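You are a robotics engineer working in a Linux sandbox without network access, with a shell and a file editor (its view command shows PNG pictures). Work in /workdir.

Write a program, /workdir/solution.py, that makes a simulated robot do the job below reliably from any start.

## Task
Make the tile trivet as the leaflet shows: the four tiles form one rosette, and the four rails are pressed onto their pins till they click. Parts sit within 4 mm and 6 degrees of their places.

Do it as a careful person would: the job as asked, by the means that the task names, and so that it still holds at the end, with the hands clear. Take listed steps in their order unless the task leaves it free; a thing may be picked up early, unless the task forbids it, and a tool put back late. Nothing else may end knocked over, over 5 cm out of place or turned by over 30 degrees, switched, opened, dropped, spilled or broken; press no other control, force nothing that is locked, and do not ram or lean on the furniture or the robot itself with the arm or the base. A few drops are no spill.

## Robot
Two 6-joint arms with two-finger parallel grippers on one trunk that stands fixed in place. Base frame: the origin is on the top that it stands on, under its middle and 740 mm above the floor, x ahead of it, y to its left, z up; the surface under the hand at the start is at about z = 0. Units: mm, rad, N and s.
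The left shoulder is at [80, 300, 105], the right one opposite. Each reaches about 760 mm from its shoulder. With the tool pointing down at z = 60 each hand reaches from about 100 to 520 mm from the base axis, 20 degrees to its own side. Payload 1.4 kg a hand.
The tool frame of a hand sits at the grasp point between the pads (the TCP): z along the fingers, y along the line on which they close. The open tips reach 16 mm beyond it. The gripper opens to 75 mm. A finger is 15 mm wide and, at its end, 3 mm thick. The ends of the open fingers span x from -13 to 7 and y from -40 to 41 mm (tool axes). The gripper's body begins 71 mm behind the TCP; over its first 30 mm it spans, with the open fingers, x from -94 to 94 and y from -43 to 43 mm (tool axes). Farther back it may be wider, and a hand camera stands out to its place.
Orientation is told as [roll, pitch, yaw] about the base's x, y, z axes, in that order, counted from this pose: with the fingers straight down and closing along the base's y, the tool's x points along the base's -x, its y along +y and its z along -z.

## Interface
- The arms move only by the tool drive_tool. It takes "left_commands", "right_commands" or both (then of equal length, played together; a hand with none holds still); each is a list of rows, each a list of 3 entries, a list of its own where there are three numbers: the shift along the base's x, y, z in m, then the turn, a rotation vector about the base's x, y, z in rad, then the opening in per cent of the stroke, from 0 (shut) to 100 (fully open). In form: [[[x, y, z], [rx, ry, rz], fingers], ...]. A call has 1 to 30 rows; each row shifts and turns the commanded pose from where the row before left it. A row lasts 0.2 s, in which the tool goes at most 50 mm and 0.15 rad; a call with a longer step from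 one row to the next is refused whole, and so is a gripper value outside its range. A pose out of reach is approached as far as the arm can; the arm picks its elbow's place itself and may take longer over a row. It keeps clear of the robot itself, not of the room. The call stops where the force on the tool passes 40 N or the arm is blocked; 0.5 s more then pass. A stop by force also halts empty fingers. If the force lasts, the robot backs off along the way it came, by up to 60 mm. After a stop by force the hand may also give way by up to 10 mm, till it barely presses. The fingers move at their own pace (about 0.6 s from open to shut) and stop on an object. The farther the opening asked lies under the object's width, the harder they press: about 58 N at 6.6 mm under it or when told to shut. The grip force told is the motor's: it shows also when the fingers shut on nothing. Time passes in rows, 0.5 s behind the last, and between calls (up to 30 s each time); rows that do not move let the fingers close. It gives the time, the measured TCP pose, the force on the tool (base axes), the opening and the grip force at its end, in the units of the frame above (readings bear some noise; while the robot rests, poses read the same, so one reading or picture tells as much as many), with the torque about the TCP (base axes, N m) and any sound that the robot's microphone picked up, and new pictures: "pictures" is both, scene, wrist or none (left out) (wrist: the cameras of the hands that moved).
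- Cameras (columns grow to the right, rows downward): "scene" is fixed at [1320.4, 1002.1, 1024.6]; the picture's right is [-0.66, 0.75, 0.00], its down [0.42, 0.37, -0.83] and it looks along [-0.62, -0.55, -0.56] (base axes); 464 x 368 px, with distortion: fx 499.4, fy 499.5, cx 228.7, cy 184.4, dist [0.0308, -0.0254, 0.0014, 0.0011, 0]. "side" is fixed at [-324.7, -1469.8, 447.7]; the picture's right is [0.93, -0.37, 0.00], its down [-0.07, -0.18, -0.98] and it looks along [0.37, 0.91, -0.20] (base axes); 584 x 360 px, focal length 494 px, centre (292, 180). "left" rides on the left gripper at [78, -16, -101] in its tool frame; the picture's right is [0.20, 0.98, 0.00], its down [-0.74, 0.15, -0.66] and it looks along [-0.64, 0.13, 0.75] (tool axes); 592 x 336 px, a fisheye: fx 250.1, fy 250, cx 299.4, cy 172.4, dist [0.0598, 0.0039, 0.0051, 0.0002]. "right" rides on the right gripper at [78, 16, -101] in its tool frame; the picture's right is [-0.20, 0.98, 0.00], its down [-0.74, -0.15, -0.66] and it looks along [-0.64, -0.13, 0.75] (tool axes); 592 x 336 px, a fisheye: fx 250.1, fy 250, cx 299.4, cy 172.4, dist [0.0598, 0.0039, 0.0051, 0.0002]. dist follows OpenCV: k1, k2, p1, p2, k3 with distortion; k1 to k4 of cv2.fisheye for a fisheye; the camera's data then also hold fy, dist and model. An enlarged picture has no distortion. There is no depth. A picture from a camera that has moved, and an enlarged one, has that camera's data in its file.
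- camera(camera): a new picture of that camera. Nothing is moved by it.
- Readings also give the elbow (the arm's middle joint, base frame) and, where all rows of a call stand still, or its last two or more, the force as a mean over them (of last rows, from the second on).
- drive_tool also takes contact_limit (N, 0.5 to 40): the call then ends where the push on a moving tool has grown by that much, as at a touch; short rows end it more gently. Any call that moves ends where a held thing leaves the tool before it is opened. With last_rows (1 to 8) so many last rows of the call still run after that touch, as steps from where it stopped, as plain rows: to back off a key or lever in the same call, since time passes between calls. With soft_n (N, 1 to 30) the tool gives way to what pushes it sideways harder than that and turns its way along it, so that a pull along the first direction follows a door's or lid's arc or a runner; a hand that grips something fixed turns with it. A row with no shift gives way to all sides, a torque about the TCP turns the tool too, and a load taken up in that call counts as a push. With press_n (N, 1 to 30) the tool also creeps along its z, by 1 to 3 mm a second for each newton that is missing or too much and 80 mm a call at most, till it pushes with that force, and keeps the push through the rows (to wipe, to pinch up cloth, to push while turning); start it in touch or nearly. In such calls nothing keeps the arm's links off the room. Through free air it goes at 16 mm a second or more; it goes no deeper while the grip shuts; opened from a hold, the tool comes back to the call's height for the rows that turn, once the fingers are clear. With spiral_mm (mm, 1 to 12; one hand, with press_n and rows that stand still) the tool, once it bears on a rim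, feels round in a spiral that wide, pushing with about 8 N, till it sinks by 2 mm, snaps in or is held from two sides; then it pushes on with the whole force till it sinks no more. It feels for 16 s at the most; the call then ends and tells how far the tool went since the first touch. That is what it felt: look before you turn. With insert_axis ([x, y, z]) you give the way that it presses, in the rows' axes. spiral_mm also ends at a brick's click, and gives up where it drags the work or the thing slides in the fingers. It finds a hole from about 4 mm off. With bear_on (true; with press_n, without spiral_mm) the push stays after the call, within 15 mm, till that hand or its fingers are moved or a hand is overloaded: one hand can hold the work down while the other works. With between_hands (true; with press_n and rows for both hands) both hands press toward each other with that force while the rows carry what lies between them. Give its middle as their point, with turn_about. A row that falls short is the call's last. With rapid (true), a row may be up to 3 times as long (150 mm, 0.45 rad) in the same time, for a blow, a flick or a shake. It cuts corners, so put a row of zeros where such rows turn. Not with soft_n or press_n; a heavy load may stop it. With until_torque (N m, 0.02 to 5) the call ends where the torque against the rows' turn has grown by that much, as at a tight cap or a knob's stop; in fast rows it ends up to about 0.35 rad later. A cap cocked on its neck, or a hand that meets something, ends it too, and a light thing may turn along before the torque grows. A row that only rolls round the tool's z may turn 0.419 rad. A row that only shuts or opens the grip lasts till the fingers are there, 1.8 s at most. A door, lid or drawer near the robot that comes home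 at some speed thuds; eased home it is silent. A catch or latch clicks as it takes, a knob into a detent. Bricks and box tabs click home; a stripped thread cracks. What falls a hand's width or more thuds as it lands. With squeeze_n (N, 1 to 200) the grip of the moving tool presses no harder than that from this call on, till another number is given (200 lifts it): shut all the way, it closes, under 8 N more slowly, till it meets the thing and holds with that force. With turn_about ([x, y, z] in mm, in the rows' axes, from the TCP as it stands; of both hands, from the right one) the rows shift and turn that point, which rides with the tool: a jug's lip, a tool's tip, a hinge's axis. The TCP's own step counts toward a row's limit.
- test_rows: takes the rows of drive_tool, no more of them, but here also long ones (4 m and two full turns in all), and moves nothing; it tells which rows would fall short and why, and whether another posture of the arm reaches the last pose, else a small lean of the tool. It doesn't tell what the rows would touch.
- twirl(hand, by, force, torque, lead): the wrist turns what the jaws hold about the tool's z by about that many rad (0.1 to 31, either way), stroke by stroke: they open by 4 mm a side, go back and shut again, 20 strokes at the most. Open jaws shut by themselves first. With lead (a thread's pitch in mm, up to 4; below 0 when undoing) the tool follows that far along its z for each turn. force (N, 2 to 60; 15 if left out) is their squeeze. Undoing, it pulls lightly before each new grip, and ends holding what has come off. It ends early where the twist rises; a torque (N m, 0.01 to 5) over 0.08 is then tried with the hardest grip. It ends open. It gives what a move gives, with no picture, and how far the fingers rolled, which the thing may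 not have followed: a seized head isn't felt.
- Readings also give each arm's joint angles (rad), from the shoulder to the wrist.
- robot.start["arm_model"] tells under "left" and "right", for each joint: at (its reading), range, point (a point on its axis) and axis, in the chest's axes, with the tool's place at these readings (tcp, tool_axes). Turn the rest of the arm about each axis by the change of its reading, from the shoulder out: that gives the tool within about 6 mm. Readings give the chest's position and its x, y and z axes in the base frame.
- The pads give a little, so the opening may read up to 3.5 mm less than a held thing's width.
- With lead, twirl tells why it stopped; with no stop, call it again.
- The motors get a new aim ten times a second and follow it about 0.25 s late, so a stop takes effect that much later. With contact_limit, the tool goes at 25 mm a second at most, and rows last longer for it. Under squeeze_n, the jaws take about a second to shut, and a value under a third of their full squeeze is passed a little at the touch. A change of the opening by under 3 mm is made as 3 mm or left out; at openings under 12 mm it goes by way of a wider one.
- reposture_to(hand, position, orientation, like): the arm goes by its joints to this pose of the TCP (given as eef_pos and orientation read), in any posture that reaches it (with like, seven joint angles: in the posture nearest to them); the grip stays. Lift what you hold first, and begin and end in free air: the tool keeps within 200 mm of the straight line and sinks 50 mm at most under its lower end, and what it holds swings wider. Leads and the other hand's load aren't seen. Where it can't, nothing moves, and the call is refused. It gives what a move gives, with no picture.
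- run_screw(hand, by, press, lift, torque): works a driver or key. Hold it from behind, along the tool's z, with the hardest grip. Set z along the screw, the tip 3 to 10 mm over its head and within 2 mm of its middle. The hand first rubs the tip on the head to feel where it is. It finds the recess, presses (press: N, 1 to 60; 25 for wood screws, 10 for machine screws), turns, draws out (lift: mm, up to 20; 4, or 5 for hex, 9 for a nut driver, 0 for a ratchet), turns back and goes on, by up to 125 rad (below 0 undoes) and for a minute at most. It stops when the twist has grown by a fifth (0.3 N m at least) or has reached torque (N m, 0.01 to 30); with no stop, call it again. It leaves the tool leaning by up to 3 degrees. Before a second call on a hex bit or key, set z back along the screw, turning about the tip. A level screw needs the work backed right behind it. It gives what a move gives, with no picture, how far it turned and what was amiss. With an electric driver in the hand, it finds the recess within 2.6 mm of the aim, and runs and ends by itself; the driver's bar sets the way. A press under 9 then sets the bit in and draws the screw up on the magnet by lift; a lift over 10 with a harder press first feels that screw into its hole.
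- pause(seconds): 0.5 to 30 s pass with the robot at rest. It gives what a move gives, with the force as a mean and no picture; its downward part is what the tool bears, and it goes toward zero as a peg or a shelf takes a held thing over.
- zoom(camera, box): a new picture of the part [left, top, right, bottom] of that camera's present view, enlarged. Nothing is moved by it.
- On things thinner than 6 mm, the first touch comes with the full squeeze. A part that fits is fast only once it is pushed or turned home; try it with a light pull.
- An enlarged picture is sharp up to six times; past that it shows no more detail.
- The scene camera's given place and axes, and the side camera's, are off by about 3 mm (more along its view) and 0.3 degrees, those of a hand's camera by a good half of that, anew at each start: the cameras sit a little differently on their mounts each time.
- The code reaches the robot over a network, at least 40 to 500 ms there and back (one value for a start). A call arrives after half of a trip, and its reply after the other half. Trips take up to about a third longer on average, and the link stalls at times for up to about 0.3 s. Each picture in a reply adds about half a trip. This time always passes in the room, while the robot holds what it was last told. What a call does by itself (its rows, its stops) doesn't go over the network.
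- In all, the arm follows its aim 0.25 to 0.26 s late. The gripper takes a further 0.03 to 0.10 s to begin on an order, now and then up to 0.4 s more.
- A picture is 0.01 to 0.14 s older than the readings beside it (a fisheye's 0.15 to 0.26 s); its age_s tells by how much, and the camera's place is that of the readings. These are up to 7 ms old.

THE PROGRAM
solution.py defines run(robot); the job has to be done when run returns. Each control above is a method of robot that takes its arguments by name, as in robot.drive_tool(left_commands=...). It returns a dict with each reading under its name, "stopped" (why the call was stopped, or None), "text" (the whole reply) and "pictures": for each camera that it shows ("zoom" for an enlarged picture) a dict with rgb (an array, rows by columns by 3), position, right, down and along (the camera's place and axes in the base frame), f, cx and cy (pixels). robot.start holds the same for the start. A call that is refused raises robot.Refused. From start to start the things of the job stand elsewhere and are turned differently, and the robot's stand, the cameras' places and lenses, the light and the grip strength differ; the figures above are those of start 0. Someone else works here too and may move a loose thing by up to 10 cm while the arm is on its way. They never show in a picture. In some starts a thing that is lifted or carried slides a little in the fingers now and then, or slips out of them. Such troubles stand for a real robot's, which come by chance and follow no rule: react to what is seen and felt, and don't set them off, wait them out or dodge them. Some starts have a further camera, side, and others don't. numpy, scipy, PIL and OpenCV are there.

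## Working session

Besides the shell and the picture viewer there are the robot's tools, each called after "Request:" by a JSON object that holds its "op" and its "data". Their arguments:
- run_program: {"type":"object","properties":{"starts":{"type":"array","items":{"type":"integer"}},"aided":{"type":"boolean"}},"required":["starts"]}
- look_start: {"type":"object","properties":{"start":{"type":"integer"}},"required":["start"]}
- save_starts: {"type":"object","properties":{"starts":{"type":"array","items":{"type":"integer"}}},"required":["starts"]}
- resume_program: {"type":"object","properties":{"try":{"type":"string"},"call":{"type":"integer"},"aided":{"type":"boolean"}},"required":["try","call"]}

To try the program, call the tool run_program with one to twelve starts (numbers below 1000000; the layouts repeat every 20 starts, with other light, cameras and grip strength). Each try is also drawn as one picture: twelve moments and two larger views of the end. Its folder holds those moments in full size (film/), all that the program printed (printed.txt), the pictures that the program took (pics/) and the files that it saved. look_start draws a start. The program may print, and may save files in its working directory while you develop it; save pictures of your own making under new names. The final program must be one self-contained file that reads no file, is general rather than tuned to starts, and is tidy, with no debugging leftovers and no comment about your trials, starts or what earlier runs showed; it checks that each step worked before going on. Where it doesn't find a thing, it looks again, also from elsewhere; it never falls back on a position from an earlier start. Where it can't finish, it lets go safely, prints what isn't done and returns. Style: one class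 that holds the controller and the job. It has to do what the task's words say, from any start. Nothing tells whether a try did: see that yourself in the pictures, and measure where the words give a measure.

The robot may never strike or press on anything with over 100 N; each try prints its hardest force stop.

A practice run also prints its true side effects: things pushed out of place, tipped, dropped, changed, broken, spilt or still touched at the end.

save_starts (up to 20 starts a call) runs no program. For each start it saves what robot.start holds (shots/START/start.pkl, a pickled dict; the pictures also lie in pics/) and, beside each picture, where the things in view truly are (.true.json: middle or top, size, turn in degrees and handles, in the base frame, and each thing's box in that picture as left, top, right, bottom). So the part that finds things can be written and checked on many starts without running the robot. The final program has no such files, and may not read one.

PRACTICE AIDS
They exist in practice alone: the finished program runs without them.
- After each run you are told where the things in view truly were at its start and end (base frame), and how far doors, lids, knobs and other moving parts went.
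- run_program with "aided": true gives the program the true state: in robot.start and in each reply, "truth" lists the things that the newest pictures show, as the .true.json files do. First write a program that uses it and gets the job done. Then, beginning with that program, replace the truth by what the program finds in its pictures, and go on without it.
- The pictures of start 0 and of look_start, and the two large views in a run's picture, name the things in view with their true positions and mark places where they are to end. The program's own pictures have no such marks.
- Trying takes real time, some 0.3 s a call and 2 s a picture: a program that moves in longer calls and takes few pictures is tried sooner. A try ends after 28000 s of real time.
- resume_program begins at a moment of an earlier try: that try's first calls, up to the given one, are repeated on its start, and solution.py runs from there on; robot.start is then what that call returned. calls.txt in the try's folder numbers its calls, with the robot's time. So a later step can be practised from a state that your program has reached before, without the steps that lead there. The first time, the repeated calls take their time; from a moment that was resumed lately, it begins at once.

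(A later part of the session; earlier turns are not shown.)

```bash
cd /workdir && cat src/40_plan.py
```

```text
# ---------------------------------------------------------------- planning

UNREACHABLE, DETOUR_COST = 1000.0, 8.0
LANDING = flat(0, -9)  # a tile is set down this far from its place, to leave room for the inner finger
LEANS = np.radians([0, 8, -8, 16, -16, 24, -24])


def finger_points(gap, spare):
    """Points on the fingers, with room to spare round them."""
    rings = [a + s * (b - a) for a, b in zip(FINGER, FINGER[1:]) for s in np.linspace(0, 1, 6)]
    return np.array([(x, side * (gap / 2 + y), z) for side in (-1, 1) for z, x0, x1, thick in rings
                     for x in np.linspace(x0 - spare, x1 + spare, 4) for y in (0, thick + spare)])


BODY = np.array(list(product(np.linspace(-102, 102, 9), (-50, 0, 50), (-64, -130))))


def clearance(points, things):
    return min([points[:, 2].min()] + [outside(other, points).min() for other in things])


def overhead(arm, tool):
    """The tool raised for travel, clear of the arm's column, and leaned outward as far as it takes to stay in reach."""
    outward = (tool[:3, 3] - arm.points[0]) * [1, 1, 0]
    radius = norm(outward)
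    T = pose(p=outward * max(0.0, 200 / radius - 1) + max(0.0, TRAVEL_HEIGHT - tool[2, 3]) * Z) @ tool
    leaned = [turn_about(cross(outward, Z) / radius, T[:3, 3], lean) @ T for lean in np.radians(np.arange(0, 16, 2))]
    return next((option for option in leaned if leeway(arm, posture(arm, option)) > 0.04), T)


def sweep(arm, first, last, fixtures):
    """Poses from one to another by even joint motion, never lower than the straight way, and drawn in past fixtures."""
    a, b = inverse(arm, first), inverse(arm, last)
    count = int(max(np.abs(b - a).max() / 0.13, norm(last[:3, 3] - first[:3, 3]) / 40)) + 1
    path = []
    for s in np.arange(1, count) / count:
        T = forward(arm, a + s * (b - a)) @ arm.tool
        T = raised(T, max(0.0, first[2, 3] + s * (last[2, 3] - first[2, 3]) - T[2, 3]))
        inward = (arm.points[0] - T[:3, 3]) * [1, 1, 0]
        options = [pose(p=inward * share) @ T for share in np.arange(0, 0.3, 0.02)]
        path.append(next((option for option in options if clearance(apply(option, BODY), fixtures) > 4), T))
    return path + [last]


def strain(arm, tool, points, things):
    """How awkward a tool pose is: near the joints' ends, the robot's body or some thing, or tried in vain before."""
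    room = min(leeway(arm, posture(arm, T)) for T in (tool, raised(tool, HOVER)))
    bulges = apply(tool, [arm.mount[:3, 3] * [1.15, 1.25, 1], (-44, 0, -65), (-44, 0, -185)])[:, :2]
    camera, wrist = norm(bulges[:2] - arm.points[0][:2], axis=1)
    if room < 0.03 or camera < 84 or wrist < 145 or norm(bulges[1:], axis=1).min() < 135:
        return UNREACHABLE
    tight = max(0.0, 1 - clearance(apply(tool, points), things))
    failures = sum(np.abs((T - tool)[:3] * [50, 50, 50, 1]).max() < 5 for T in arm.tried)
    return max(0.0, 1 - room / 0.25) ** 2 * 2 + max(0.0, 1 - (wrist - 145) / 40) ** 2 + min(3 * tight, 40) + 4 * failures


def grips(shape, lie, shifts, depth=GRIP_DEPTH):
    """Ways to hold a thing that lies so, with the fingers closing along y: the tool's pose on it, and a cost."""
    top = np.abs(lie[2, :3]) @ shape.half
    for turn, lean, shift in product((0, np.pi), LEANS, shifts):
        R = rot(turn * Z) @ rot(lean * Y) @ DOWN
        tip = np.array([shift, 0, top - depth + 5 * abs(np.sin(lean))])
        yield inv(lie) @ pose(R, tip - TIP * R[:, 2]), (lean / 0.2) ** 2 + (shift / 14) ** 2


def width_of(shape, grip):
    return 2 * np.abs(grip[:3, 1]) @ shape.half


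def backed(grip, distance):
    """A grip drawn back from the thing, square to its upper face."""
    axis = np.abs(grip[:3, 2]).argmax()
    return pose(p=-np.sign(grip[axis, 2]) * distance * np.eye(3)[axis]) @ grip


def centred(T):
    """A thing's pose in the tool's frame, once the fingers have shut on it."""
    axis = np.abs(T[1, :3]).argmax()
    return pose(rot(cross(T[:3, axis] * np.sign(T[1, axis]), Y)) @ T[:3, :3], T[:3, 3] * [1, 0, 1])


def takes(arms, part, lie, things):
    """The ways to pick a part up, as moves that have no goal yet."""
    points = np.vstack([finger_points(2 * np.abs(lie[1, :3]) @ part.shape.half + 13, 2.5), BODY])
    things = [other for other in things if other is not part]
    moves = [Record(arm=arm, part=part, grip=grip, cost=cost + strain(arm, part.pose @ grip, points, things))
             for arm in arms for grip, cost in grips(part.shape, lie, (0, 14, -14) if part.shape is TILE else (0, 16, -16))]
    return sorted((move for move in moves if move.cost < UNREACHABLE), key=lambda move: move.cost)


def best_move(moves, goals, things):
    """The cheapest of these moves when it has to end at one of the goals."""
    best = Record(cost=UNREACHABLE)
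    for move, goal in product(moves, goals):
        if move.cost < best.cost:
            points = np.vstack([finger_points(width_of(move.part.shape, move.grip) + 4, 0.5), BODY])
            cost = move.cost + strain(move.arm, goal @ move.grip, points, things)
            if cost < best.cost:
                best = Record(arm=move.arm, part=move.part, grip=move.grip, goal=goal, cost=cost)
    return best


def free_spots(arms, shape, things):
    """Poses between the shoulders where a part can rest with room for the fingers, the roomiest first."""
    shoulders = np.array([arm.points[0] for arm in arms])
    spots = [(x, y, yaw) for x in shoulders[0, 0] + np.arange(90, 340, 20) for y in np.arange(*sorted(shoulders[:, 1]), 20)
             for yaw in np.arange(0, np.pi, np.pi / 6)]
    x, y, yaw = np.array(spots).T[..., None]
    outline = (shape.core[:, 0] + 1j * shape.core[:, 1]) * np.exp(1j * yaw) + x + 1j * y
    points = np.dstack([outline.real, outline.imag, np.full(outline.shape, 5.0)])
    room, level = np.full(len(spots), 45.0), np.zeros(len(spots))
    for other in things:
        if other.shape.name == "board":
            inside = -(np.abs(apply(inv(other.pose), points)) - other.shape.half)[..., :2].max(axis=(1, 2))
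            level[inside > 5] = 2 * other.shape.half[2]
            room = np.minimum(room, np.where(inside > 5, 20 + inside / 2, outside(other, points).min(axis=1) + 5))
        elif other.shape is not LEAFLET:
            room = np.minimum(room, outside(other, points + [0, 0, other.pose[2, 3] - 5]).min(axis=1))
    order = np.argsort(-room + np.abs(y[:, 0]) / 40)
    return [flat(*spots[i][:2], level[i] + shape.half[2], spots[i][2]) for i in order if room[i] > 18]


def slack_of(tile, place):
    """How far a tile's outer edges stand off from where they lie when it is tight: along the base's x, and along its y."""
    now, tight = apply(tile.pose, TILE.corners), apply(place, TILE.corners)
    return np.array([now[:, 0].max() - tight[:, 0].max(), tight[:, 1].min() - now[:, 1].min()])
```

```bash
cd /workdir && sed -n 1,260p src/50_motion.py
```

```text
# ---------------------------------------------------------------- the job

# Where each hand looks from: azimuth, radius, height, lean and roll (see station).
SURVEY = [(45, 250, 160, 5), (5, 230, 160, 5), (-35, 250, 160, 5), (-55, 330, 150, 10), (-28, 380, 140, 12), (12, 370, 140, 12)]
SEARCH = [(15, 400, 130, 8, 80), (-20, 400, 130, 8, -80), (-50, 400, 130, 8, 80), (-60, 270, 150, 0, -80),
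          (-15, 240, 150, 0, 80), (40, 300, 150, 0, -80)]
PARK = (45, 270, 150)


class TrivetJob:
    """The controller and the job. A step that goes wrong raises RuntimeError and is begun anew after a look round."""

    def __init__(self, robot):
        self.robot, self.reading = robot, robot.start
        self.arms = [make_arm(robot.start, hand) for hand in HANDS]
        self.base, self.fitted, self.loose, self.fixtures = None, [], [], []
        self.marks, self.clicked = [], False

    def things(self):
        pins = [thing(PIN, flat(x, y, 11)) for x, y in PINS]
        return self.loose + self.fixtures + carried(self.base, [thing(BASE, np.eye(4))] + pins + self.fitted)

    # ------------------------------------------------------------ moving

    def joints(self, arm):
        return inverse(arm, read_pose(self.reading, arm.hand))

    def tool(self, arm):
        return correction(arm, self.joints(arm)) @ read_pose(self.reading, arm.hand)

    def gap(self, arm):
        return self.reading[arm.hand + "_finger_gap"]

    def send(self, arm, rows, **options):
        for first in range(0, len(rows), 30):
            commands = [[list(row[:3] / 1000), list(row[3:]), arm.opening] for row in rows[first:first + 30]]
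            self.reading = self.robot.drive_tool(**{arm.hand + "_commands": commands}, **options)
            self.clicked |= "snap" in self.reading["text"]
            if self.reading["stopped"]:
                break
        if arm.held and abs(self.gap(arm) + 1.5 - width_of(arm.held.shape, inv(arm.held.pose))) > 4:
            part, arm.held = arm.held, None
            raise RuntimeError("the %s isn't between the fingers as it should be" % part.shape.name)
        return not self.reading["stopped"]

    def drive(self, arm, path, stride=40.0):
        """Lead the tool through the poses; False if something stopped it.

        Joints that go far are sent a little ahead against their friction. A small lag behind the last goal is mostly
        chance, so only a part of it is made up."""
        last = self.joints(arm)
        rows, aim = [], forward(arm, last + arm.lead + 0.4 * np.clip(arm.goal - last, -2 * STICTION, 2 * STICTION)) @ arm.tool
        for arm.goal in (posture(arm, T) for T in path):
            arm.lead = np.where(np.abs(arm.goal - last) > 6 * STICTION, np.sign(arm.goal - last) * STICTION, arm.lead)
            T = forward(arm, arm.goal + arm.lead) @ arm.tool
            step = np.r_[T[:3, 3] - aim[:3, 3], rotvec(T[:3, :3] @ aim[:3, :3].T)]
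            count = int(max(norm(step[:3]) / stride, norm(step[3:]) / 0.14)) + 1
            rows, aim, last = rows + [step / count] * count, T, arm.goal
        return self.send(arm, rows)

    def miss(self, arm, goal, lever=40):
        """How far the tool is off a pose, with its turn counted at the end of a lever."""
        return norm(twist(inv(self.tool(arm)) @ goal) * [1, 1, 1, lever, lever, lever])

    def reach(self, arm, goal, tolerance=1.5, tries=3, stride=12.0):
        """Go straight to a pose and make up for what the soft joints leave of the way; gives what is still missing."""
        for _ in range(tries):
            if not self.drive(arm, [goal], stride) or self.miss(arm, goal) < tolerance:
                break
        return self.miss(arm, goal)

    def travel(self, arm, goal):
        """Up, across and down to the goal, with the other hand out of the way."""
        for other in self.arms:
            if other is not arm and not other.parked and arm.parked:
                self.park(other)
        arm.parked = False
        for _ in range(3):
            if self.tool(arm)[2, 3] < TRAVEL_HEIGHT - 32:
                self.reach(arm, raised(self.tool(arm), 25), 8)
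            first, last = overhead(arm, self.tool(arm)), overhead(arm, goal)
            self.drive(arm, [first] + sweep(arm, first, last, self.fixtures) + [goal])
            if self.miss(arm, goal, 100) < 15:
                return
        raise RuntimeError("the %s hand doesn't get where it is sent" % arm.hand)

    def park(self, arm):
        self.travel(arm, station(arm, *PARK))
        arm.parked = True

    def set_gap(self, arm, gap):
        arm.opening = float(np.clip(gap / STROKE * 100, 0, 100))
        self.send(arm, [np.zeros(6)])

    # ------------------------------------------------------------ seeing

    def view(self, arm, box):
        reply = self.robot.zoom(camera=arm.hand, box=box)
        self.clicked |= "snap" in reply["text"]
        return make_view(arm, self.reading, reply["pictures"]["zoom"])

    def measure_mount(self, arm):
        """Find the camera's place on the gripper from how it sees the open fingertips."""
        self.set_gap(arm, STROKE)
        view = self.view(arm, FINGER_BOX)
        view.free[:] = 1
        tool = camera_pose(view) @ inv(arm.mount)
        found = fit(view, fingertip_edges(self.gap(arm)), tool, (3, 3, 3, 1e-4, 1e-4, 1e-4), 7)
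        if found.score > 0.5:
            arm.mount = inv(found.to_camera)

    def look_round(self, stations):
        views = []
        for arm in self.arms:
            for spot in stations:
                self.travel(arm, station(arm, *spot))
                if arm.opening:
                    self.set_gap(arm, 0)
                views.append(self.view(arm, WIDE_BOX))
            self.park(arm)
        return views

    def take_stock(self, views, heights):
        """Find the base, the loose parts with their tops at about these heights, and what else stands there.

        What shows in several pictures also tells how far off the arms' readings are. False if the base isn't found."""
        sights = sorted(filter(None, (find_base(view, self.fitted) for view in views)), key=lambda f: -f.score * f.seen)
        if not sights:
            return False
        best = sights[0].pose
        marks = [landmark([f for f in sights if apart(BASE, like(f.pose, best), best) < 70], level=True)]
        calibrate(self.arms, self.marks + marks)
        wanted = [shape for shape, _ in STEPS[len(self.fitted):]]
        shapes = [shape for shape in (TILE, LONG, SHORT) if any(shape is other for other in wanted)]
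        found = [find for height in heights for find in candidates(views, shapes, height)]
        marks += [landmark(group) for group in clusters(found)]
        calibrate(self.arms, self.marks + marks)
        self.marks = self.marks or marks
        base = agreed(marks[0], camera_pose)[0]
        if self.base is None:  # the tiles are pushed home away from the left arm
            base = base if base[:2, 1] @ (base[:2, 3] - self.arms[0].points[0][:2]) > 0 else base @ HALF_TURN
        elif not self.fitted:
            base = like(base, self.base)
        plate, found = thing(BASE, base), list(rated(found, views))
        self.base, self.fixtures = base, find_boards(views, plate) + find_leaflet(views)
        self.loose = [merged(part, found) for part in select(found, wanted, [plate] + carried(base, self.fitted), 1.25)]
        return True

    def survey(self, thorough):
        """Look over the table with both hands, and from further places if something is missing."""
        views = self.look_round(SURVEY)
        if thorough or not self.take_stock(views, [18]) or len(self.loose) + len(self.fitted) < len(STEPS):
            if not self.take_stock(views + self.look_round(SEARCH), [18, 31]):
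                raise RuntimeError("the base isn't in sight")

    def inspect(self, arm, part):
        """Measure a loose part from just above it."""
        view = self.view(arm, WORK_BOX)
        spread = (6, 6, 4, 0.08 if part.shape is TILE else 0.02, 0.08, 0.08)
        found = max((fit(view, part.shape.lone, pose(p=shift) @ part.pose, spread, 8) for shift in NEARBY), key=lambda f: f.score)
        if found.score < 0.6 or found.seen < 0.35:
            raise RuntimeError("the %s isn't where it was" % part.shape.name)
        part.pose = squared(part.shape, found.pose)

    def measure_hold(self, arm, view):
        """Measure how the part sits between the fingers."""
        tool, held = camera_pose(view) @ inv(arm.mount), centred(arm.held.pose)
        turn, middle = pose(held[:3, :3]), tool @ pose(p=held[:3, 3])
        edges, best = moved_edges(arm.held.shape.edges, turn), None
        for shift, pitch in product((0, 8, -8, 16, -16), (0, 0.15, -0.15, 0.3, -0.3)):
            found = fit(view, edges, middle @ pose(rot(pitch * Y), shift * X), (4, 0.6, 3, 0.012, 0.08, 0.012), 6)
            best = found if best is None or found.score > best.score + 0.03 else best
            if best.score > 0.8:
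                break
        if best.score < 0.5:
            raise RuntimeError("the %s has slid in the fingers" % arm.held.shape.name)
        arm.held.pose = inv(tool) @ best.pose @ turn
        return thing(arm.held.shape, best.pose @ turn)

    def watch(self, arm, placed=()):
        """Measure the base, and the part in the hand, in one picture. Placed are parts on the base that aren't fitted yet."""
        view = self.view(arm, WORK_BOX)
        held = [self.measure_hold(arm, view)] if arm.held else []
        found = fit_base(view, self.fitted, self.base, (6, 6, 4, 0.02, 0.02, 0.04), 8, held + carried(self.base, placed))
        if found.score < 0.6:
            found = find_base(view, self.fitted, held)
            if not found:
                raise RuntimeError("the base isn't where it was")
        self.base = found.pose if self.fitted else like(found.pose, self.base)
        return view

    def measure(self, arm, part):
        """Measure a part that lies on the base; its pose counts from the base's."""
        view = self.watch(arm, [part])
        found = fit(view, part.shape.edges, self.base @ part.pose, (5, 5, 3, 0.03, 0.05, 0.08), 7, carried(self.base, self.fitted))
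        if found.score < 0.55:
            raise RuntimeError("the %s isn't on its place" % part.shape.name)
        part.pose = inv(self.base) @ found.pose

    # ------------------------------------------------------------ planning

    def direct(self, part, place, things):
        """The best way to take a part straight to its place."""
        if on_side(part):
            return Record(cost=UNREACHABLE)
        if part.shape is TILE:
            return best_move(takes(self.arms, part, flat(0, 0, 0, yaw_of(place)), things), [self.base @ LANDING @ place], things)
        goals = [self.base @ raised(place, 8) @ turn for turn in (np.eye(4), HALF_TURN)]
        return best_move(takes(self.arms, part, np.eye(4), things), goals, things)

    def detour(self, part, place, things):
        """The best way to a spot from which the part can go straight to its place, in another grip or the other hand."""
        things = [other for other in things if other is not part]
        lies = [ON_SIDE] if on_side(part) else [np.eye(4)] + [flat(0, 0, 0, np.pi / 2)] * (part.shape is TILE)
        tipped = turn_about(X, -part.shape.half, np.radians(40)) if on_side(part) else np.eye(4)
        moves = sorted((move for lie in lies for move in takes(self.arms, part, lie, things)), key=lambda move: move.cost)[:24]
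        options = []
        for spot, turn in product(free_spots(self.arms, part.shape, things)[:300] if moves else [], (np.eye(4), HALF_TURN)):
            move = best_move(moves, [spot @ turn @ tipped], things)
            if move.cost < UNREACHABLE:
                move.rest = spot @ turn
                move.cost += DETOUR_COST + min(self.direct(thing(part.shape, move.rest), place, things).cost, 60)
                options.append(move)
                if move.cost < DETOUR_COST + moves[0].cost + 0.15 * len(options):
                    break
        return min(options, key=lambda move: move.cost, default=Record(cost=UNREACHABLE))

    def plan(self, shape, place):
        """Choose the part for this place, with the later places in mind, and the way to move it.

        A part that lies on the base or on another part goes first."""
        things, parts = self.things(), [part for part in self.loose if part.shape is shape]
        if not parts:
            raise RuntimeError("no %s is in sight" % shape.name)
        beneath = self.loose + [thing(BASE, self.base)]
        parts = [part for part in parts if any(lies_over(part, other) for other in beneath)] or parts
        places = [place] + [later for other, later in STEPS[len(self.fitted) + 1:] if other is shape]
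        moves = [[self.direct(part, goal, things) for goal in places] for part in parts]
        costs = np.array([[min(move.cost, 2 * DETOUR_COST) for move in row] for row in moves])
        rows, columns = linear_sum_assignment(costs - UNREACHABLE * (np.arange(len(places)) == 0))
        row = rows[columns == 0][0]
        move = moves[row][0]
        if move.cost > DETOUR_COST + 2:
            move = min(move, self.detour(parts[row], place, things), key=lambda option: option.cost)
        if move.cost >= UNREACHABLE:
            raise RuntimeError("the %s is out of reach" % shape.name)
        return move

    # ------------------------------------------------------------ handling

    def pick(self, arm, part, grip):
        self.travel(arm, part.pose @ backed(grip, HOVER))
        self.set_gap(arm, width_of(part.shape, grip) + 14)
        for _ in range(3):
            self.inspect(arm, part)
            if self.miss(arm, part.pose @ backed(grip, HOVER)) < 9:
                break
            self.reach(arm, part.pose @ backed(grip, HOVER), 4)
        self.reach(arm, part.pose @ backed(grip, 12), 2.5, 2)
```

```bash
cd /workdir && sed -n 261,480p src/50_motion.py
```

```text
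        if self.reach(arm, part.pose @ grip, 1.5, 4, 5) > 4:
            raise RuntimeError("the fingers don't get down beside the %s" % part.shape.name)
        arm.held, arm.origin = thing(part.shape, centred(inv(self.tool(arm)) @ part.pose)), part.pose
        self.loose = [other for other in self.loose if other is not part]
        self.set_gap(arm, 0)
        self.drive(arm, [part.pose @ backed(grip, 20)], 10)

    def release(self, arm, extra):
        """Open the fingers by so much and draw them back; gives where the part was let go."""
        part, grip = thing(arm.held.shape, self.tool(arm) @ arm.held.pose), inv(arm.held.pose)
        arm.held = None
        self.set_gap(arm, width_of(part.shape, grip) + extra)
        self.reach(arm, part.pose @ backed(grip, 26), 7, 3, 9)
        return part

    def set_down(self, arm, goal):
        self.travel(arm, raised(goal, 20) @ inv(arm.held.pose))
        self.reach(arm, goal @ inv(arm.held.pose), 2.0, 2, 6)
        self.release(arm, 8)

    def held_pose(self, arm):
        """Where the held part is, counted from the base."""
        return inv(self.base) @ self.tool(arm) @ arm.held.pose

    def bring(self, arm, place, tolerance=1.5, tries=1, stride=3.0):
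        """Move the held part to a pose counted from the base."""
        return self.reach(arm, self.base @ place @ inv(arm.held.pose), tolerance, tries, stride)

    def align(self, arm, place, tolerance, tries=8):
        """Bring the held part over a pose on the base, as the hand's camera sees both, and to about that height."""
        corners = arm.held.shape.corners * 0.8
        for attempt in range(tries):
            self.watch(arm)
            miss = apply(self.held_pose(arm), corners) - apply(place, corners)
            if norm(miss[:, :2], axis=1).max() < tolerance * (1 + 0.08 * attempt) and np.abs(miss[:, 2]).max() < 3:
                return
            if np.abs(miss[:, :2]).max() > 20:
                self.travel(arm, self.base @ raised(place, 14) @ inv(arm.held.pose))
            else:
                self.bring(arm, place, tolerance, 2, 5.0)

    def lay_tile(self, arm, place):
        """Set the tile down with room for the fingers, and slide it against its neighbour on one side."""
        self.align(arm, pose(p=(3.5, 0, 19)) @ LANDING @ place, 2.0)
        self.bring(arm, pose(p=(3, 0, 2.5)) @ LANDING @ place, 2.0, 2, 4.0)
        self.watch(arm)
        if self.held_pose(arm)[2, 3] > place[2, 3] + 6:
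            raise RuntimeError("the tile doesn't get down to the plate")
        self.bring(arm, pose(p=(-1, 0, 0.5)) @ LANDING @ place, 1.2, 2)
        return self.release(arm, 4)

    def hang_rail(self, arm, place):
        """Lower the rail onto its pins."""
        holes = [(x, 0, 0) for x in np.array([-1, 1]) * arm.held.shape.holes]
        for _ in range(6):
            self.align(arm, raised(place, 15), 0.9)
            for height in (10, 4.5):
                self.bring(arm, raised(place, height), stride=2.0)
            self.bring(arm, pose(p=(0, 0, place[2, 3] + 4 - self.held_pose(arm)[2, 3])) @ self.held_pose(arm))
            self.watch(arm)
            miss = apply(self.held_pose(arm), holes) - apply(place, holes)
            if self.clicked or miss[:, 2].max() < 8.3 and np.abs(miss[:, :2]).max() < 2:
                return self.release(arm, 5)
            self.bring(arm, raised(self.held_pose(arm), 10), 3, 3)
        raise RuntimeError("the %s doesn't go onto its pins" % arm.held.shape.name)

    def hover(self, arm, spot, height):
        """Bring shut fingertips over a spot on the base, flat across its y; gives the arm and its pose on the spot."""
        points, things = np.vstack([finger_points(0, 0.5), BODY]), self.fixtures + self.loose
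        options = [(cost + strain(other, self.base @ spot @ grip, points, things) + 4 * (other is not arm)
                    + self.miss(other, self.base @ spot @ grip, 100) / 300, other, grip)
                   for other in self.arms for grip, cost in grips(Record(half=np.zeros(3)), np.eye(4), [0], 0)]
        cost, arm, grip = min(options, key=lambda option: option[0])
        if cost >= UNREACHABLE:
            raise RuntimeError("the base is out of reach")
        goal = self.base @ raised(spot, height) @ grip
        if self.miss(arm, goal, 100) < 70:
            self.drive(arm, [goal], 20)
        else:
            self.travel(arm, goal)
        if arm.opening:
            self.set_gap(arm, 0)
        return arm, grip

    def press_rail(self, arm, rail, place):
        """Press the rail home with the fingertips till it clicks, in the middle and if need be by each pin."""
        for along in np.array([0, 0.8, -0.8]) * rail.shape.holes:
            if self.clicked:
                return
            spot, start = place @ flat(along, 0, rail.shape.half[2]), self.tool(arm)
            arm, grip = self.hover(arm, spot, 20)
            if self.miss(arm, start) > 60:
                self.watch(arm, [rail])
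            self.reach(arm, self.base @ raised(spot, 3) @ grip, 2.5, 2, 6)
            for force in (18, 30, 30):
                if not self.clicked:
                    self.send(arm, [np.zeros(6)] * 7, press_n=force, insert_axis=[0, 0, -1])
            self.reach(arm, self.base @ raised(spot, 24) @ grip, 6, 4)
        if not self.clicked:
            self.measure(arm, rail)
            if not alike(rail, thing(rail.shape, place), 4):
                raise RuntimeError("the %s doesn't go down on its pins" % rail.shape.name)
            print("Not certain: a %s looks seated, but no click was heard." % rail.shape.name)

    def push_tile(self, arm, tile, place):
        """Push the tile into the corner, along and across in turn, till it sits tight."""
        for attempt in range(6):
            slack = slack_of(tile, place)
            if attempt and slack.max() < 1.1 + 0.1 * attempt:
                return
            axis = int(slack[1] > min(slack[0], 1.1))
            aside = tile.pose[0, 3] - place[0, 3] if axis else -13 * np.sign(place[1, 3])
            end = flat(*place[:3, 3], 0 if axis else np.pi / 2) @ flat(aside, -TILE.half[1] - 3.7, -1)
            arm, grip = self.hover(arm, end @ flat(0, -slack[axis] - 4), 24)
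            self.measure(arm, tile)
            if rise(tile, place) > 6.5:
                raise RuntimeError("the tile doesn't lie flat on the plate")
            start = end @ flat(0, -slack_of(tile, place)[axis] - 4)
            if self.miss(arm, self.base @ raised(start, 24) @ grip) > 20:
                continue
            self.reach(arm, self.base @ raised(start, 11) @ grip, 2.0, 2)
            self.reach(arm, self.base @ start @ grip, 2.0, 2, 5)
            self.reach(arm, self.base @ end @ flat(0, 1.5) @ grip, 1.5, 3, 4)
            self.drive(arm, [self.base @ end @ flat(0, -3, height) @ grip for height in (0, 26)], 12)
            tile.pose[axis, 3] = place[axis, 3]
            self.measure(arm, tile)
        raise RuntimeError("the tile doesn't go into its place")

    # ------------------------------------------------------------ the steps

    def fetch(self, shape, place):
        """Put a part roughly in its place; gives the arm that did it and the part."""
        for _ in range(3):
            move = self.plan(shape, place)
            arm = move.arm
            arm.tried += [move.part.pose @ move.grip, move.goal @ move.grip]
            self.pick(arm, move.part, move.grip)
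            if hasattr(move, "rest"):
                self.set_down(arm, move.goal)
                self.loose.append(thing(shape, move.rest))
                continue
            place = place if shape is TILE else like(place, inv(self.base) @ move.goal)
            self.travel(arm, self.base @ raised(LANDING @ place if shape is TILE else place, 27) @ inv(arm.held.pose))
            part = self.lay_tile(arm, place) if shape is TILE else self.hang_rail(arm, place)
            return arm, thing(shape, inv(self.base) @ part.pose)
        raise RuntimeError("the %s can't be brought to its place" % shape.name)

    def fit_part(self, shape, place):
        """Do one step of the leaflet, with the part that already lies in its place if there is one."""
        near, within = (pose(p=(3, -5, 0)) @ place, 13) if shape is TILE else (place, 7)
        for index, part in enumerate(carried(inv(self.base), self.loose)):
            if alike(part, thing(shape, near), within) and rise(part, place) < 5.5:
                arm = self.arms[0]
                del self.loose[index]
                break
        else:
            arm, part = self.fetch(shape, place)
        if shape is TILE:
            self.push_tile(arm, part, place)
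        else:
            self.press_rail(arm, part, place)
        self.fitted.append(part if shape is TILE else thing(shape, place))
        self.clicked = False
        for arm in self.arms:
            arm.tried = []

    def review(self):
        """Look at the finished trivet; gives the parts that aren't seen in their places."""
        arm, _ = self.hover(self.arms[0], flat(0, 0, 18.5), 60)
        view, parts, amiss = self.watch(arm), carried(self.base, self.fitted), []
        for part in parts:
            others = [other for other in parts if other is not part]
            found = fit(view, part.shape.edges, part.pose, (3, 3, 1, 0.01, 0.01, 0.05), 5, others)
            if found.seen > 0.3 and (found.score < 0.4 or apart(part.shape, found.pose, part.pose) > 4):
                amiss.append(part.shape.name)
        return amiss

    def let_go(self):
        """Put back what a hand holds, and take both hands away."""
        for arm in self.arms:
            if arm.held:
                self.set_down(arm, raised(arm.origin, 1))
            elif self.gap(arm) > 3 and not arm.opening:
                self.set_gap(arm, self.gap(arm) + 8)
        for arm in self.arms:
            if not arm.parked:
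                self.park(arm)

    def run(self):
        troubles, setbacks, amiss = (RuntimeError, np.linalg.LinAlgError, self.robot.Refused), 0, None
        for arm in self.arms:
            with suppress(*troubles):
                self.park(arm)
                self.measure_mount(arm)
        while amiss is None and setbacks < 8:
            try:
                self.let_go()
                self.survey(thorough=setbacks > 1)
                for step in STEPS[len(self.fitted):]:
                    self.fit_part(*step)
                    setbacks = 0
                amiss = self.review()
            except troubles as trouble:
                print("Setback:", trouble)
                setbacks += 1
        for _ in range(2):
            with suppress(*troubles):
                self.let_go()
        missing = [shape.name for shape, _ in STEPS[len(self.fitted):]] + (amiss or [])
        print("Not done, not in place: " + ", ".join(missing) if missing else "The trivet is assembled.")


def run(robot):
    TrivetJob(robot).run()
```

```bash
cd /workdir && cat dev.py ov.py hangs.py t20.py; cat build.sh
```

```text
"""Logging harness for practice runs."""
import sys,os,pickle,time,traceback,copy
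sys.path.insert(0,'/workdir')
import trivet
from trivet import *
np.set_printoptions(precision=2,suppress=True,linewidth=190)
_fit=trivet.fit
CUR={'fits':None}
def fit_(view,edges,guess,spread,slack,others=()):
    r=_fit(view,edges,guess,spread,slack,others)
    if CUR['fits'] is not None and hasattr(r,'pixels'): CUR['fits'].append((id(edges) if len(edges)<1 else (len(edges)>330,tuple(spread)),r))
    return r
trivet.fit=fit_
def draw(v,fits):
    im=cv2.cvtColor(v.rgb.astype(np.uint8),cv2.COLOR_RGB2BGR)
    for f in fits:
        if not len(f.pixels): continue
        for p,m in zip(f.pixels,f.met):
            cv2.circle(im,tuple(np.round(p*16).astype(int)),14,(0,int(255*m),int(255*(1-m))),-1,cv2.LINE_AA,4)
    for k,f in enumerate(fits): cv2.putText(im,'%.2f/%.2f'%(f.score,f.seen),(5,585-20*k),0,0.6,(255,0,255),2)
    return im
def tw(T): d=twist(T); return np.r_[d[:3],np.degrees(d[3:])]
class Proxy:
    def __init__(s,robot): s.robot=robot; s.start=robot.start; s.calls=0; s.pics=0; s.f=open('readings.txt','w',buffering=1); s.truth=robot.start.get('truth')
    def __getattr__(s,name):
        f=getattr(s.robot,name)
        if name=='Refused': return f
        def g(**k):
            s.calls+=1; r=f(**k)
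            if name=='zoom': s.pics+=1; s.truth=r.get('truth')
            t=r.get('text','')
            for h in HANDS:
                if h+'_commands' in k:
                    c=k[h+'_commands']; who='>'.join(f.name for f in traceback.extract_stack()[-6:-2] if 'trivet' in f.filename)
                    print(s.calls,who[-28:],h[0],len(c),np.sum([x[0] for x in c],0).round(4)*1000,k.get('press_n',''),'->',r[h+'_eef_pos'],'F',np.round(r[h+'_ft_force']).astype(int),'gap',r[h+'_finger_gap'],r.get('heard') or '',file=s.f)
            if r.get('stopped') or 'reach' in t or r.get('heard'): print('   !! call',s.calls,name,'stopped:',r.get('stopped'),'| sound:',r.get('heard'),'|',[l for l in t.split('\n') if 'reach' in l or 'short' in l][:1] if 'reach' in t else '')
            return r
        return g
class Dev(TrivetJob):
    save=True
    def __init__(s,robot):
        super().__init__(Proxy(robot)); s.last=None; s.n=0; os.makedirs('o',exist_ok=True); s.depth=0
    def flush(s):
        if s.last is not None:
            v,tag,state=s.last; best={}
            for k,f in CUR['fits'] or []:
                if k not in best or f.score>best[k].score: best[k]=f
            im=draw(v,list(best.values())); cv2.putText(im,'%d %s'%(s.n,tag),(5,20),0,0.7,(0,0,255),2)
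            cv2.imwrite('o/%03d.jpg'%s.n,im,[cv2.IMWRITE_JPEG_QUALITY,85])
            if s.save: pickle.dump(state,open('o/%03d.pkl'%s.n,'wb'))
            s.scores=' '.join('%.2f/%.2f'%(f.score,f.seen) for f in best.values())
        s.last=None; CUR['fits']=None
    def view(s,arm,box):
        s.flush(); v=super().view(arm,box); s.n+=1
        tag='>'.join(f.name for f in traceback.extract_stack()[-7:-1] if 'trivet' in f.filename)[-45:]
        pk=lambda L:[(x.shape.name,x.pose) for x in L]
        a=copy.copy(arm); a.held=pk([arm.held])[0] if arm.held else None
        w=copy.copy(v); w.arm=a; w.rgb=cv2.imencode('.jpg',v.rgb.astype(np.uint8),[cv2.IMWRITE_JPEG_QUALITY,97,cv2.IMWRITE_JPEG_SAMPLING_FACTOR,cv2.IMWRITE_JPEG_SAMPLING_FACTOR_444])[1]; w.free=np.packbits(v.free>.5)
        s.last=(v,tag,pickle.loads(pickle.dumps(dict(view=w,tag=tag,base=s.base,fitted=pk(s.fitted),loose=pk(s.loose),truth=s.robot.truth,call=s.robot.calls))))
        CUR['fits']=[] if box==WORK_BOX else None
        return v
    def say(s,*a): print('%3d/%3d'%(s.robot.calls,s.n),*a,flush=True)
    def survey(s,*a,**k):
        try: super().survey(*a,**k)
        finally:
            if s.base is not None: s.say('survey base',s.base[:2,3],np.degrees(yaw_of(s.base)).round(1),'loose',' '.join(x.shape.name[0]+'%d,%d,%d'%tuple(x.pose[:3,3].round()) for x in s.loose),'fix',len(s.fixtures))
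    def plan(s,*a):
        s.checkpoint(); m=super().plan(*a); s.say('PLAN step',len(s.fitted),m.part.shape.name,m.part.pose[:3,3],m.arm.hand,'cost %.1f'%m.cost,'lean %.0f'%np.degrees(np.arccos(np.abs(m.grip[:3,2]).max())),'via %s'%m.rest[:3,3] if hasattr(m,'rest') else ''); return m
    def checkpoint(s):
        pk=lambda L:[(x.shape.name,x.shape.half,x.pose) for x in L]
        if not any(a.held for a in s.arms): pickle.dump(dict(arms=s.arms,base=s.base,fitted=pk(s.fitted),loose=pk(s.loose),fixtures=pk(s.fixtures)),open('state%d.pkl'%s.robot.calls,'wb'))
    def inspect(s,arm,part):
        T=part.pose
        try: super().inspect(arm,part)
        finally: s.flush(); s.say('inspect',tw(inv(T)@part.pose),s.scores)
    def pick(s,arm,part,grip):
        super().pick(arm,part,grip); s.flush(); s.say('picked gap',s.gap(arm),'hold',tw(grip@arm.held.pose))
    def watch(s,arm,*a,**k):
        B=s.base; H=arm.held.pose if arm.held else None
        try: return super().watch(arm,*a,**k)
        finally:
            if H is not None:
                s.flush(); T=inv(s.base)@s.tool(arm)@arm.held.pose; P=STEPS[len(s.fitted)][1]; P=P if arm.held.shape is TILE else like(P,T)
                s.say('watch dbase',tw(inv(B)@s.base)[[0,1,2,5]],'dhold',tw(inv(H)@arm.held.pose),'off',T[:3,3]-P[:3,3],tw(T@inv(P))[3:],s.scores)
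    def measure(s,arm,part):
        B=s.base
        try: return super().measure(arm,part)
        finally:
            s.flush(); T=part.pose; P=STEPS[min(len(s.fitted),7)][1]; P=P if part.shape is TILE else like(P,T)
            s.say('measure dbase',tw(inv(B)@s.base)[[0,1,2,5]],'off',T[:3,3]-P[:3,3],tw(T@inv(P))[3:],'slack',slack_of(part,P) if part.shape is TILE else '',s.scores)
def restore(robot,path,cls=Dev):
    st=pickle.load(open(path,'rb')); j=cls.__new__(cls)
    SH={'base':BASE,'tile':TILE,'long rail':LONG,'short rail':SHORT,'leaflet':LEAFLET}
    un=lambda L:[thing(SH.get(a) or BOARDS[int(h[0]>110)],p) for a,h,p in L]
    j.robot=Proxy(robot); j.reading=robot.start; j.arms=st['arms']; j.base=st['base']; j.marks=[]; j.clicked=False
    j.fitted,j.loose,j.fixtures=un(st['fitted']),un(st['loose']),un(st['fixtures']); j.last=None; j.n=0; os.makedirs('o',exist_ok=True)
    if 'left_eef_pos' not in j.reading: j.reading=robot.pause(seconds=.5)
    return j
def go(j,f=None):
    t0=time.time(); out=sys.stdout; sys.stdout=open('log.txt','w',buffering=1)
    try: (f or j.run)()
    except Exception: traceback.print_exc(file=sys.stdout)
    j.flush(); sys.stdout.close(); sys.stdout=out
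    print(''.join(l[:130] for l in open('log.txt') if l.startswith(('Setback','Not','Trace','The')) or 'Error' in l),'real time %.0f s, %d pictures, fitted %d'%(time.time()-t0,j.n,len(j.fitted)))
"""load o/*.pkl views"""
import pickle,glob,sys
import numpy as np, cv2
import trivet
from trivet import *
np.set_printoptions(precision=2,suppress=True,linewidth=190)
def SH(n): return {'base':trivet.BASE,'tile':trivet.TILE,'long rail':trivet.LONG,'short rail':trivet.SHORT}[n]
def loadv(path):
    d=pickle.load(open(path,'rb')); v=d['view']
    v.rgb=cv2.imdecode(v.rgb,1).astype(np.float32); h,w=v.rgb.shape[:2]
    v.free=np.unpackbits(v.free)[:h*w].reshape(h,w).astype(np.float32)
    un=lambda L:[thing(SH(a),p) for a,p in L]
    if v.arm.held: v.arm.held=un([v.arm.held])[0]
    return Record(view=v,tag=d['tag'],base=d['base'],fitted=un(d['fitted']),loose=un(d['loose']),truth=d['truth'],call=d['call'],path=path)
def tw(T): d=twist(T); return np.r_[d[:3],np.degrees(d[3:])]
def draw(v,fits):
    im=cv2.cvtColor(v.rgb.astype(np.uint8),cv2.COLOR_RGB2BGR)
    for f in fits:
        if not hasattr(f,'pixels') or not len(f.pixels): continue
        for p,m in zip(f.pixels,f.met):
            cv2.circle(im,tuple(np.round(p*16).astype(int)),14,(0,int(255*m),int(255*(1-m))),-1,cv2.LINE_AA,4)
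    for k,f in enumerate(fits): cv2.putText(im,'%.2f/%.2f'%(f.score,f.seen),(5,585-20*k),0,0.6,(255,0,255),2)
    return im
def crop(v,fits,box,k):
    x0,y0,x1,y1=box
    im=cv2.resize(cv2.cvtColor(v.rgb.astype(np.uint8),cv2.COLOR_RGB2BGR)[y0:y1,x0:x1],None,fx=k,fy=k,interpolation=cv2.INTER_CUBIC)
    for r in fits:
        for q,m in zip(r.pixels,r.met): cv2.circle(im,tuple(np.round((q-[x0,y0]+.5)*k-.5).astype(int)),2,(0,int(255*m),int(255*(1-m))),-1)
    return im
def holdfit(v):
    j=TrivetJob.__new__(TrivetJob); a=v.arm; old=a.held.pose; h=j.measure_hold(a,v); a.held.pose=old
    return h
import pickle,glob,re,sys,os
for r in sorted(sum((glob.glob('runs/%s_start*'%a) for a in sys.argv[1:]),[])):
    L={}
    step=None
    for l in open(r+'/log.txt'):
        m=re.match(r'\s*\d+/\s*(\d+) (watch|PLAN step (\d))',l)
        if m and m[3]: step=m[3]
        elif m: L[int(m[1])]=(step,re.sub(r'\s+',' ',l[l.index('off')+3:]).strip())
    for n,(step,l) in L.items():
        d=pickle.load(open(r+'/o/%03d.pkl'%n,'rb'))
        if d['tag'].endswith('hang_rail>watch'): print(r[5:].replace('start',''),step,d['view'].arm.hand[0],'%3d'%n,L[n-1][1].split(']')[0]+']','->',l)
from ov import *
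arm,out=pickle.load(open('runs/021_start42/stiff.pkl','rb')); h='right'
def compl(arm,q,K):
    tip=apply(forward(arm,q)@arm.tool,TIP*Z)
    J=np.array([cross(T[:3,:3]@a,tip-apply(T,p)) for i,(a,p) in enumerate(zip(arm.axes,arm.points)) for T in [forward(arm,q,i)]]).T
    return J/K@J.T/1000
for K in ([80,80,80,10,10,10],[80,80,80,10,25,10]):
  print(K)
  for r0,seq in out:
    T0=read_pose(r0,h); tip0=apply(T0,(0,0,TIP)); C=compl(arm,inverse(arm,T0),np.array(K,float))
    k=4; r=seq[k]; tip=apply(read_pose(r,h),(0,0,TIP))
    print('pred',np.linalg.solve(C,tip-(tip0-[0,0,10*(k+1)])),'meas',np.array(r[h+'_ft_force']),'aim',C@Z)
  d=loadv('runs/020_start51/o/012.pkl'); C=compl(d.view.arm,d.view.joints,np.array(K,float)); f=np.linalg.solve(C,Z); print('slid case: ratio',f/f[2],'aim',C@Z)
#!/bin/sh
cd /workdir && cat src/*.py > trivet.py && python3 -m pyflakes trivet.py 2>/dev/null; python3 -c "import trivet"
```

```bash
cd /workdir && for d in runs/*; do n=$(ls $d/o/*.pkl 2>/dev/null | wc -l); [ $n -gt 0 ] && echo -n "$d:$n "; done; echo; cp -r src src_v2; python3 hangs.py 019 | cut -c1-130 | head -50
```

```text
runs/015_start26:37 runs/016_start26:34 runs/017_start21:59 runs/017_start26:96 runs/019_start40:127 runs/019_start42:58 runs/019_start49:84 runs/019_start51:153 runs/020_start51:18 
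019_40 0 l  20 [-0.19 0.17 14.53] -> [ 2.19 1.18 11.18] [ 0.37 -0.05 0. ] 0.90/0.69 0.83/0.51
019_40 0 l  25 [-0.21 -0.05 16.02] -> [-0.02 1.85 10.71] [ 0.58 -0.27 0.14] 0.93/0.69 0.65/0.54
019_40 0 l  28 [-0.31 0.67 13.66] -> [-0.2 2.26 10. ] [ 0.75 -0.13 0.1 ] 0.94/0.69 0.66/0.52
019_40 0 l  31 [-0.54 -0.47 15.31] -> [0.41 2.28 9.71] [1.03 0.01 0.03] 0.95/0.69 0.66/0.52
019_40 0 l  35 [-0.26 -0.01 14.66] -> [-0.35 -0.38 3.19] [-0.01 0.1 -0.07] 0.94/0.69 0.67/0.49
019_40 1 l  41 [-0.1 0.4 14.88] -> [ 0.74 0.92 10.8 ] [ 2.11 -0.14 -0.18] 0.92/0.78 0.87/0.46
019_40 1 l  46 [-0.39 0.08 13.61] -> [-0.57 2.02 0.58] [ 3.06 -0.46 -0.26] 0.81/0.76 0.88/0.46
019_40 1 l  52 [ 0.38 0.07 15.75] -> [0.81 0.13 8.2 ] [ 0.76 -0.18 -0.09] 0.84/0.76 0.89/0.48
019_40 1 l  55 [ 0.75 0.28 15.38] -> [ 0.16 -0.05 8.25] [ 0.71 -0.21 0.01] 0.83/0.76 0.89/0.47
019_40 1 l  58 [ 0.22 0.26 15.81] -> [0.29 2.11 4.26] [ 1.11 -0.28 -0.06] 0.83/0.76 0.89/0.47
019_40 1 l  64 [-0.34 -0.36 15.11] -> [0.42 1.97 5.5 ] [ 1.31 -0.15 -0.16] 0.85/0.76 0.88/0.47
019_40 6 r 116 [ 0.26 1.09 15.43] -> [ 0.52 0.78 11.38] [2.12 0.44 0.02] 0.94/0.74 0.91/0.58
019_40 6 r 120 [-0.02 0.29 14.18] -> [ 0.34 -0.2 1.81] [-0.07 -0.05 -0.13] 0.91/0.74 0.91/0.57
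019_40 7 r 126 [-0.06 -0.02 14.87] -> [-0.12 0.1 5.98] [0.35 0.21 0.09] 0.86/0.67 0.83/0.55
019_42 0 l  20 [-0.17 -0.8 13.98] -> [0.06 0.17 4.39] [ 0.28 0.06 -0.27] 0.92/0.80 0.92/0.35
019_42 1 l  24 [ 0.13 0.57 14.29] -> [ 0.3 -0.54 3.78] [ 0.39 0.03 -0.05] 0.90/0.80 0.94/0.44
019_42 6 l  52 [ 0.38 0.4 13.91] -> [0.4 0.63 3.19] [-0.5 -0.03 0.1 ] 0.87/0.81 0.87/0.52
019_42 7 r  57 [-0.03 0.52 14.3 ] -> [0.54 0.61 5.82] [-0.1 -0.07 0.1 ] 0.87/0.73 0.92/0.59
019_49 0 r  18 [-0.29 -0.71 15.35] -> [ 0.4 -0.03 4.32] [-0.05 -0.24 0.03] 0.80/0.65 0.91/0.42
019_49 1 l  36 [ 0.16 0.97 14.47] -> [-0.24 2.7 8.19] [ 4.29 -0.33 -0.35] 0.81/0.75 0.92/0.46
019_49 1 l  40 [-0.28 0.33 14.08] -> [0.64 1.36 6.9 ] [ 0.16 -0.28 0.09] 0.82/0.75 0.94/0.47
019_49 6 l  74 [-0.15 0.5 14.12] -> [-0.1 -0.99 8.61] [ 0.87 -0.19 -0.01] 0.81/0.74 0.90/0.67
019_49 6 l  78 [ 0.2 -0.52 16.42] -> [-0.64 1.5 2.55] [ 0.04 -0.12 0.17] 0.77/0.74 0.92/0.65
019_49 7 r  83 [ 0.32 -0.49 13.77] -> [0.24 0.11 3.7 ] [ 0.04 -0.01 0.17] 0.74/0.66 0.89/0.53
019_51 0 r  18 [ 0.33 -0.23 13.53] -> [-0.05 0.37 4.6 ] [ 0.26 -0.14 -0.09] 0.94/0.72 0.86/0.47
019_51 0 l  50 [-0.27 0.42 15.61] -> [-0.55 0.21 4.14] [-0.09 -0.2 -0.11] 0.81/0.69 0.80/0.35
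019_51 1 l  97 [-0.13 0.25 14.49] -> [ 0.43 0.87 10.92] [ 2.34 -0.13 -0.05] 0.90/0.79 0.93/0.44
019_51 1 l 101 [-0.08 -0.15 15.45] -> [ 0.86 1.28 11.51] [ 2.06 -0.57 -0.35] 0.88/0.77 0.92/0.45
019_51 1 l 104 [ 0.24 -0.58 14.61] -> [ 0.68 1.12 11.28] [ 2.21 -0.74 0.22] 0.87/0.77 0.92/0.44
019_51 1 l 107 [ 0.33 -0.67 16.22] -> [ 2.64 0.68 10.65] [ 0.07 -0.76 -0.01] 0.90/0.77 0.94/0.45
019_51 1 l 110 [-0.06 0.35 15.84] -> [ 1.4 1.33 11.4 ] [ 1.95 -0.69 -0.07] 0.87/0.77 0.92/0.44
019_51 1 l 113 [-0.56 0.28 14.57] -> [ 0.3 -0.07 3.52] [-0.1 -0.11 0.07] 0.84/0.77 0.91/0.46
019_51 6 r 147 [ 0.29 -0.13 14.29] -> [ 0.06 -0.26 6.09] [ 0.28 -0.34 0.13] 0.91/0.79 0.88/0.56
019_51 7 r 152 [-0.61 0.04 15.05] -> [0.38 0.22 5.29] [-0.14 -0.2 -0.23] 0.86/0.71 0.86/0.54
```

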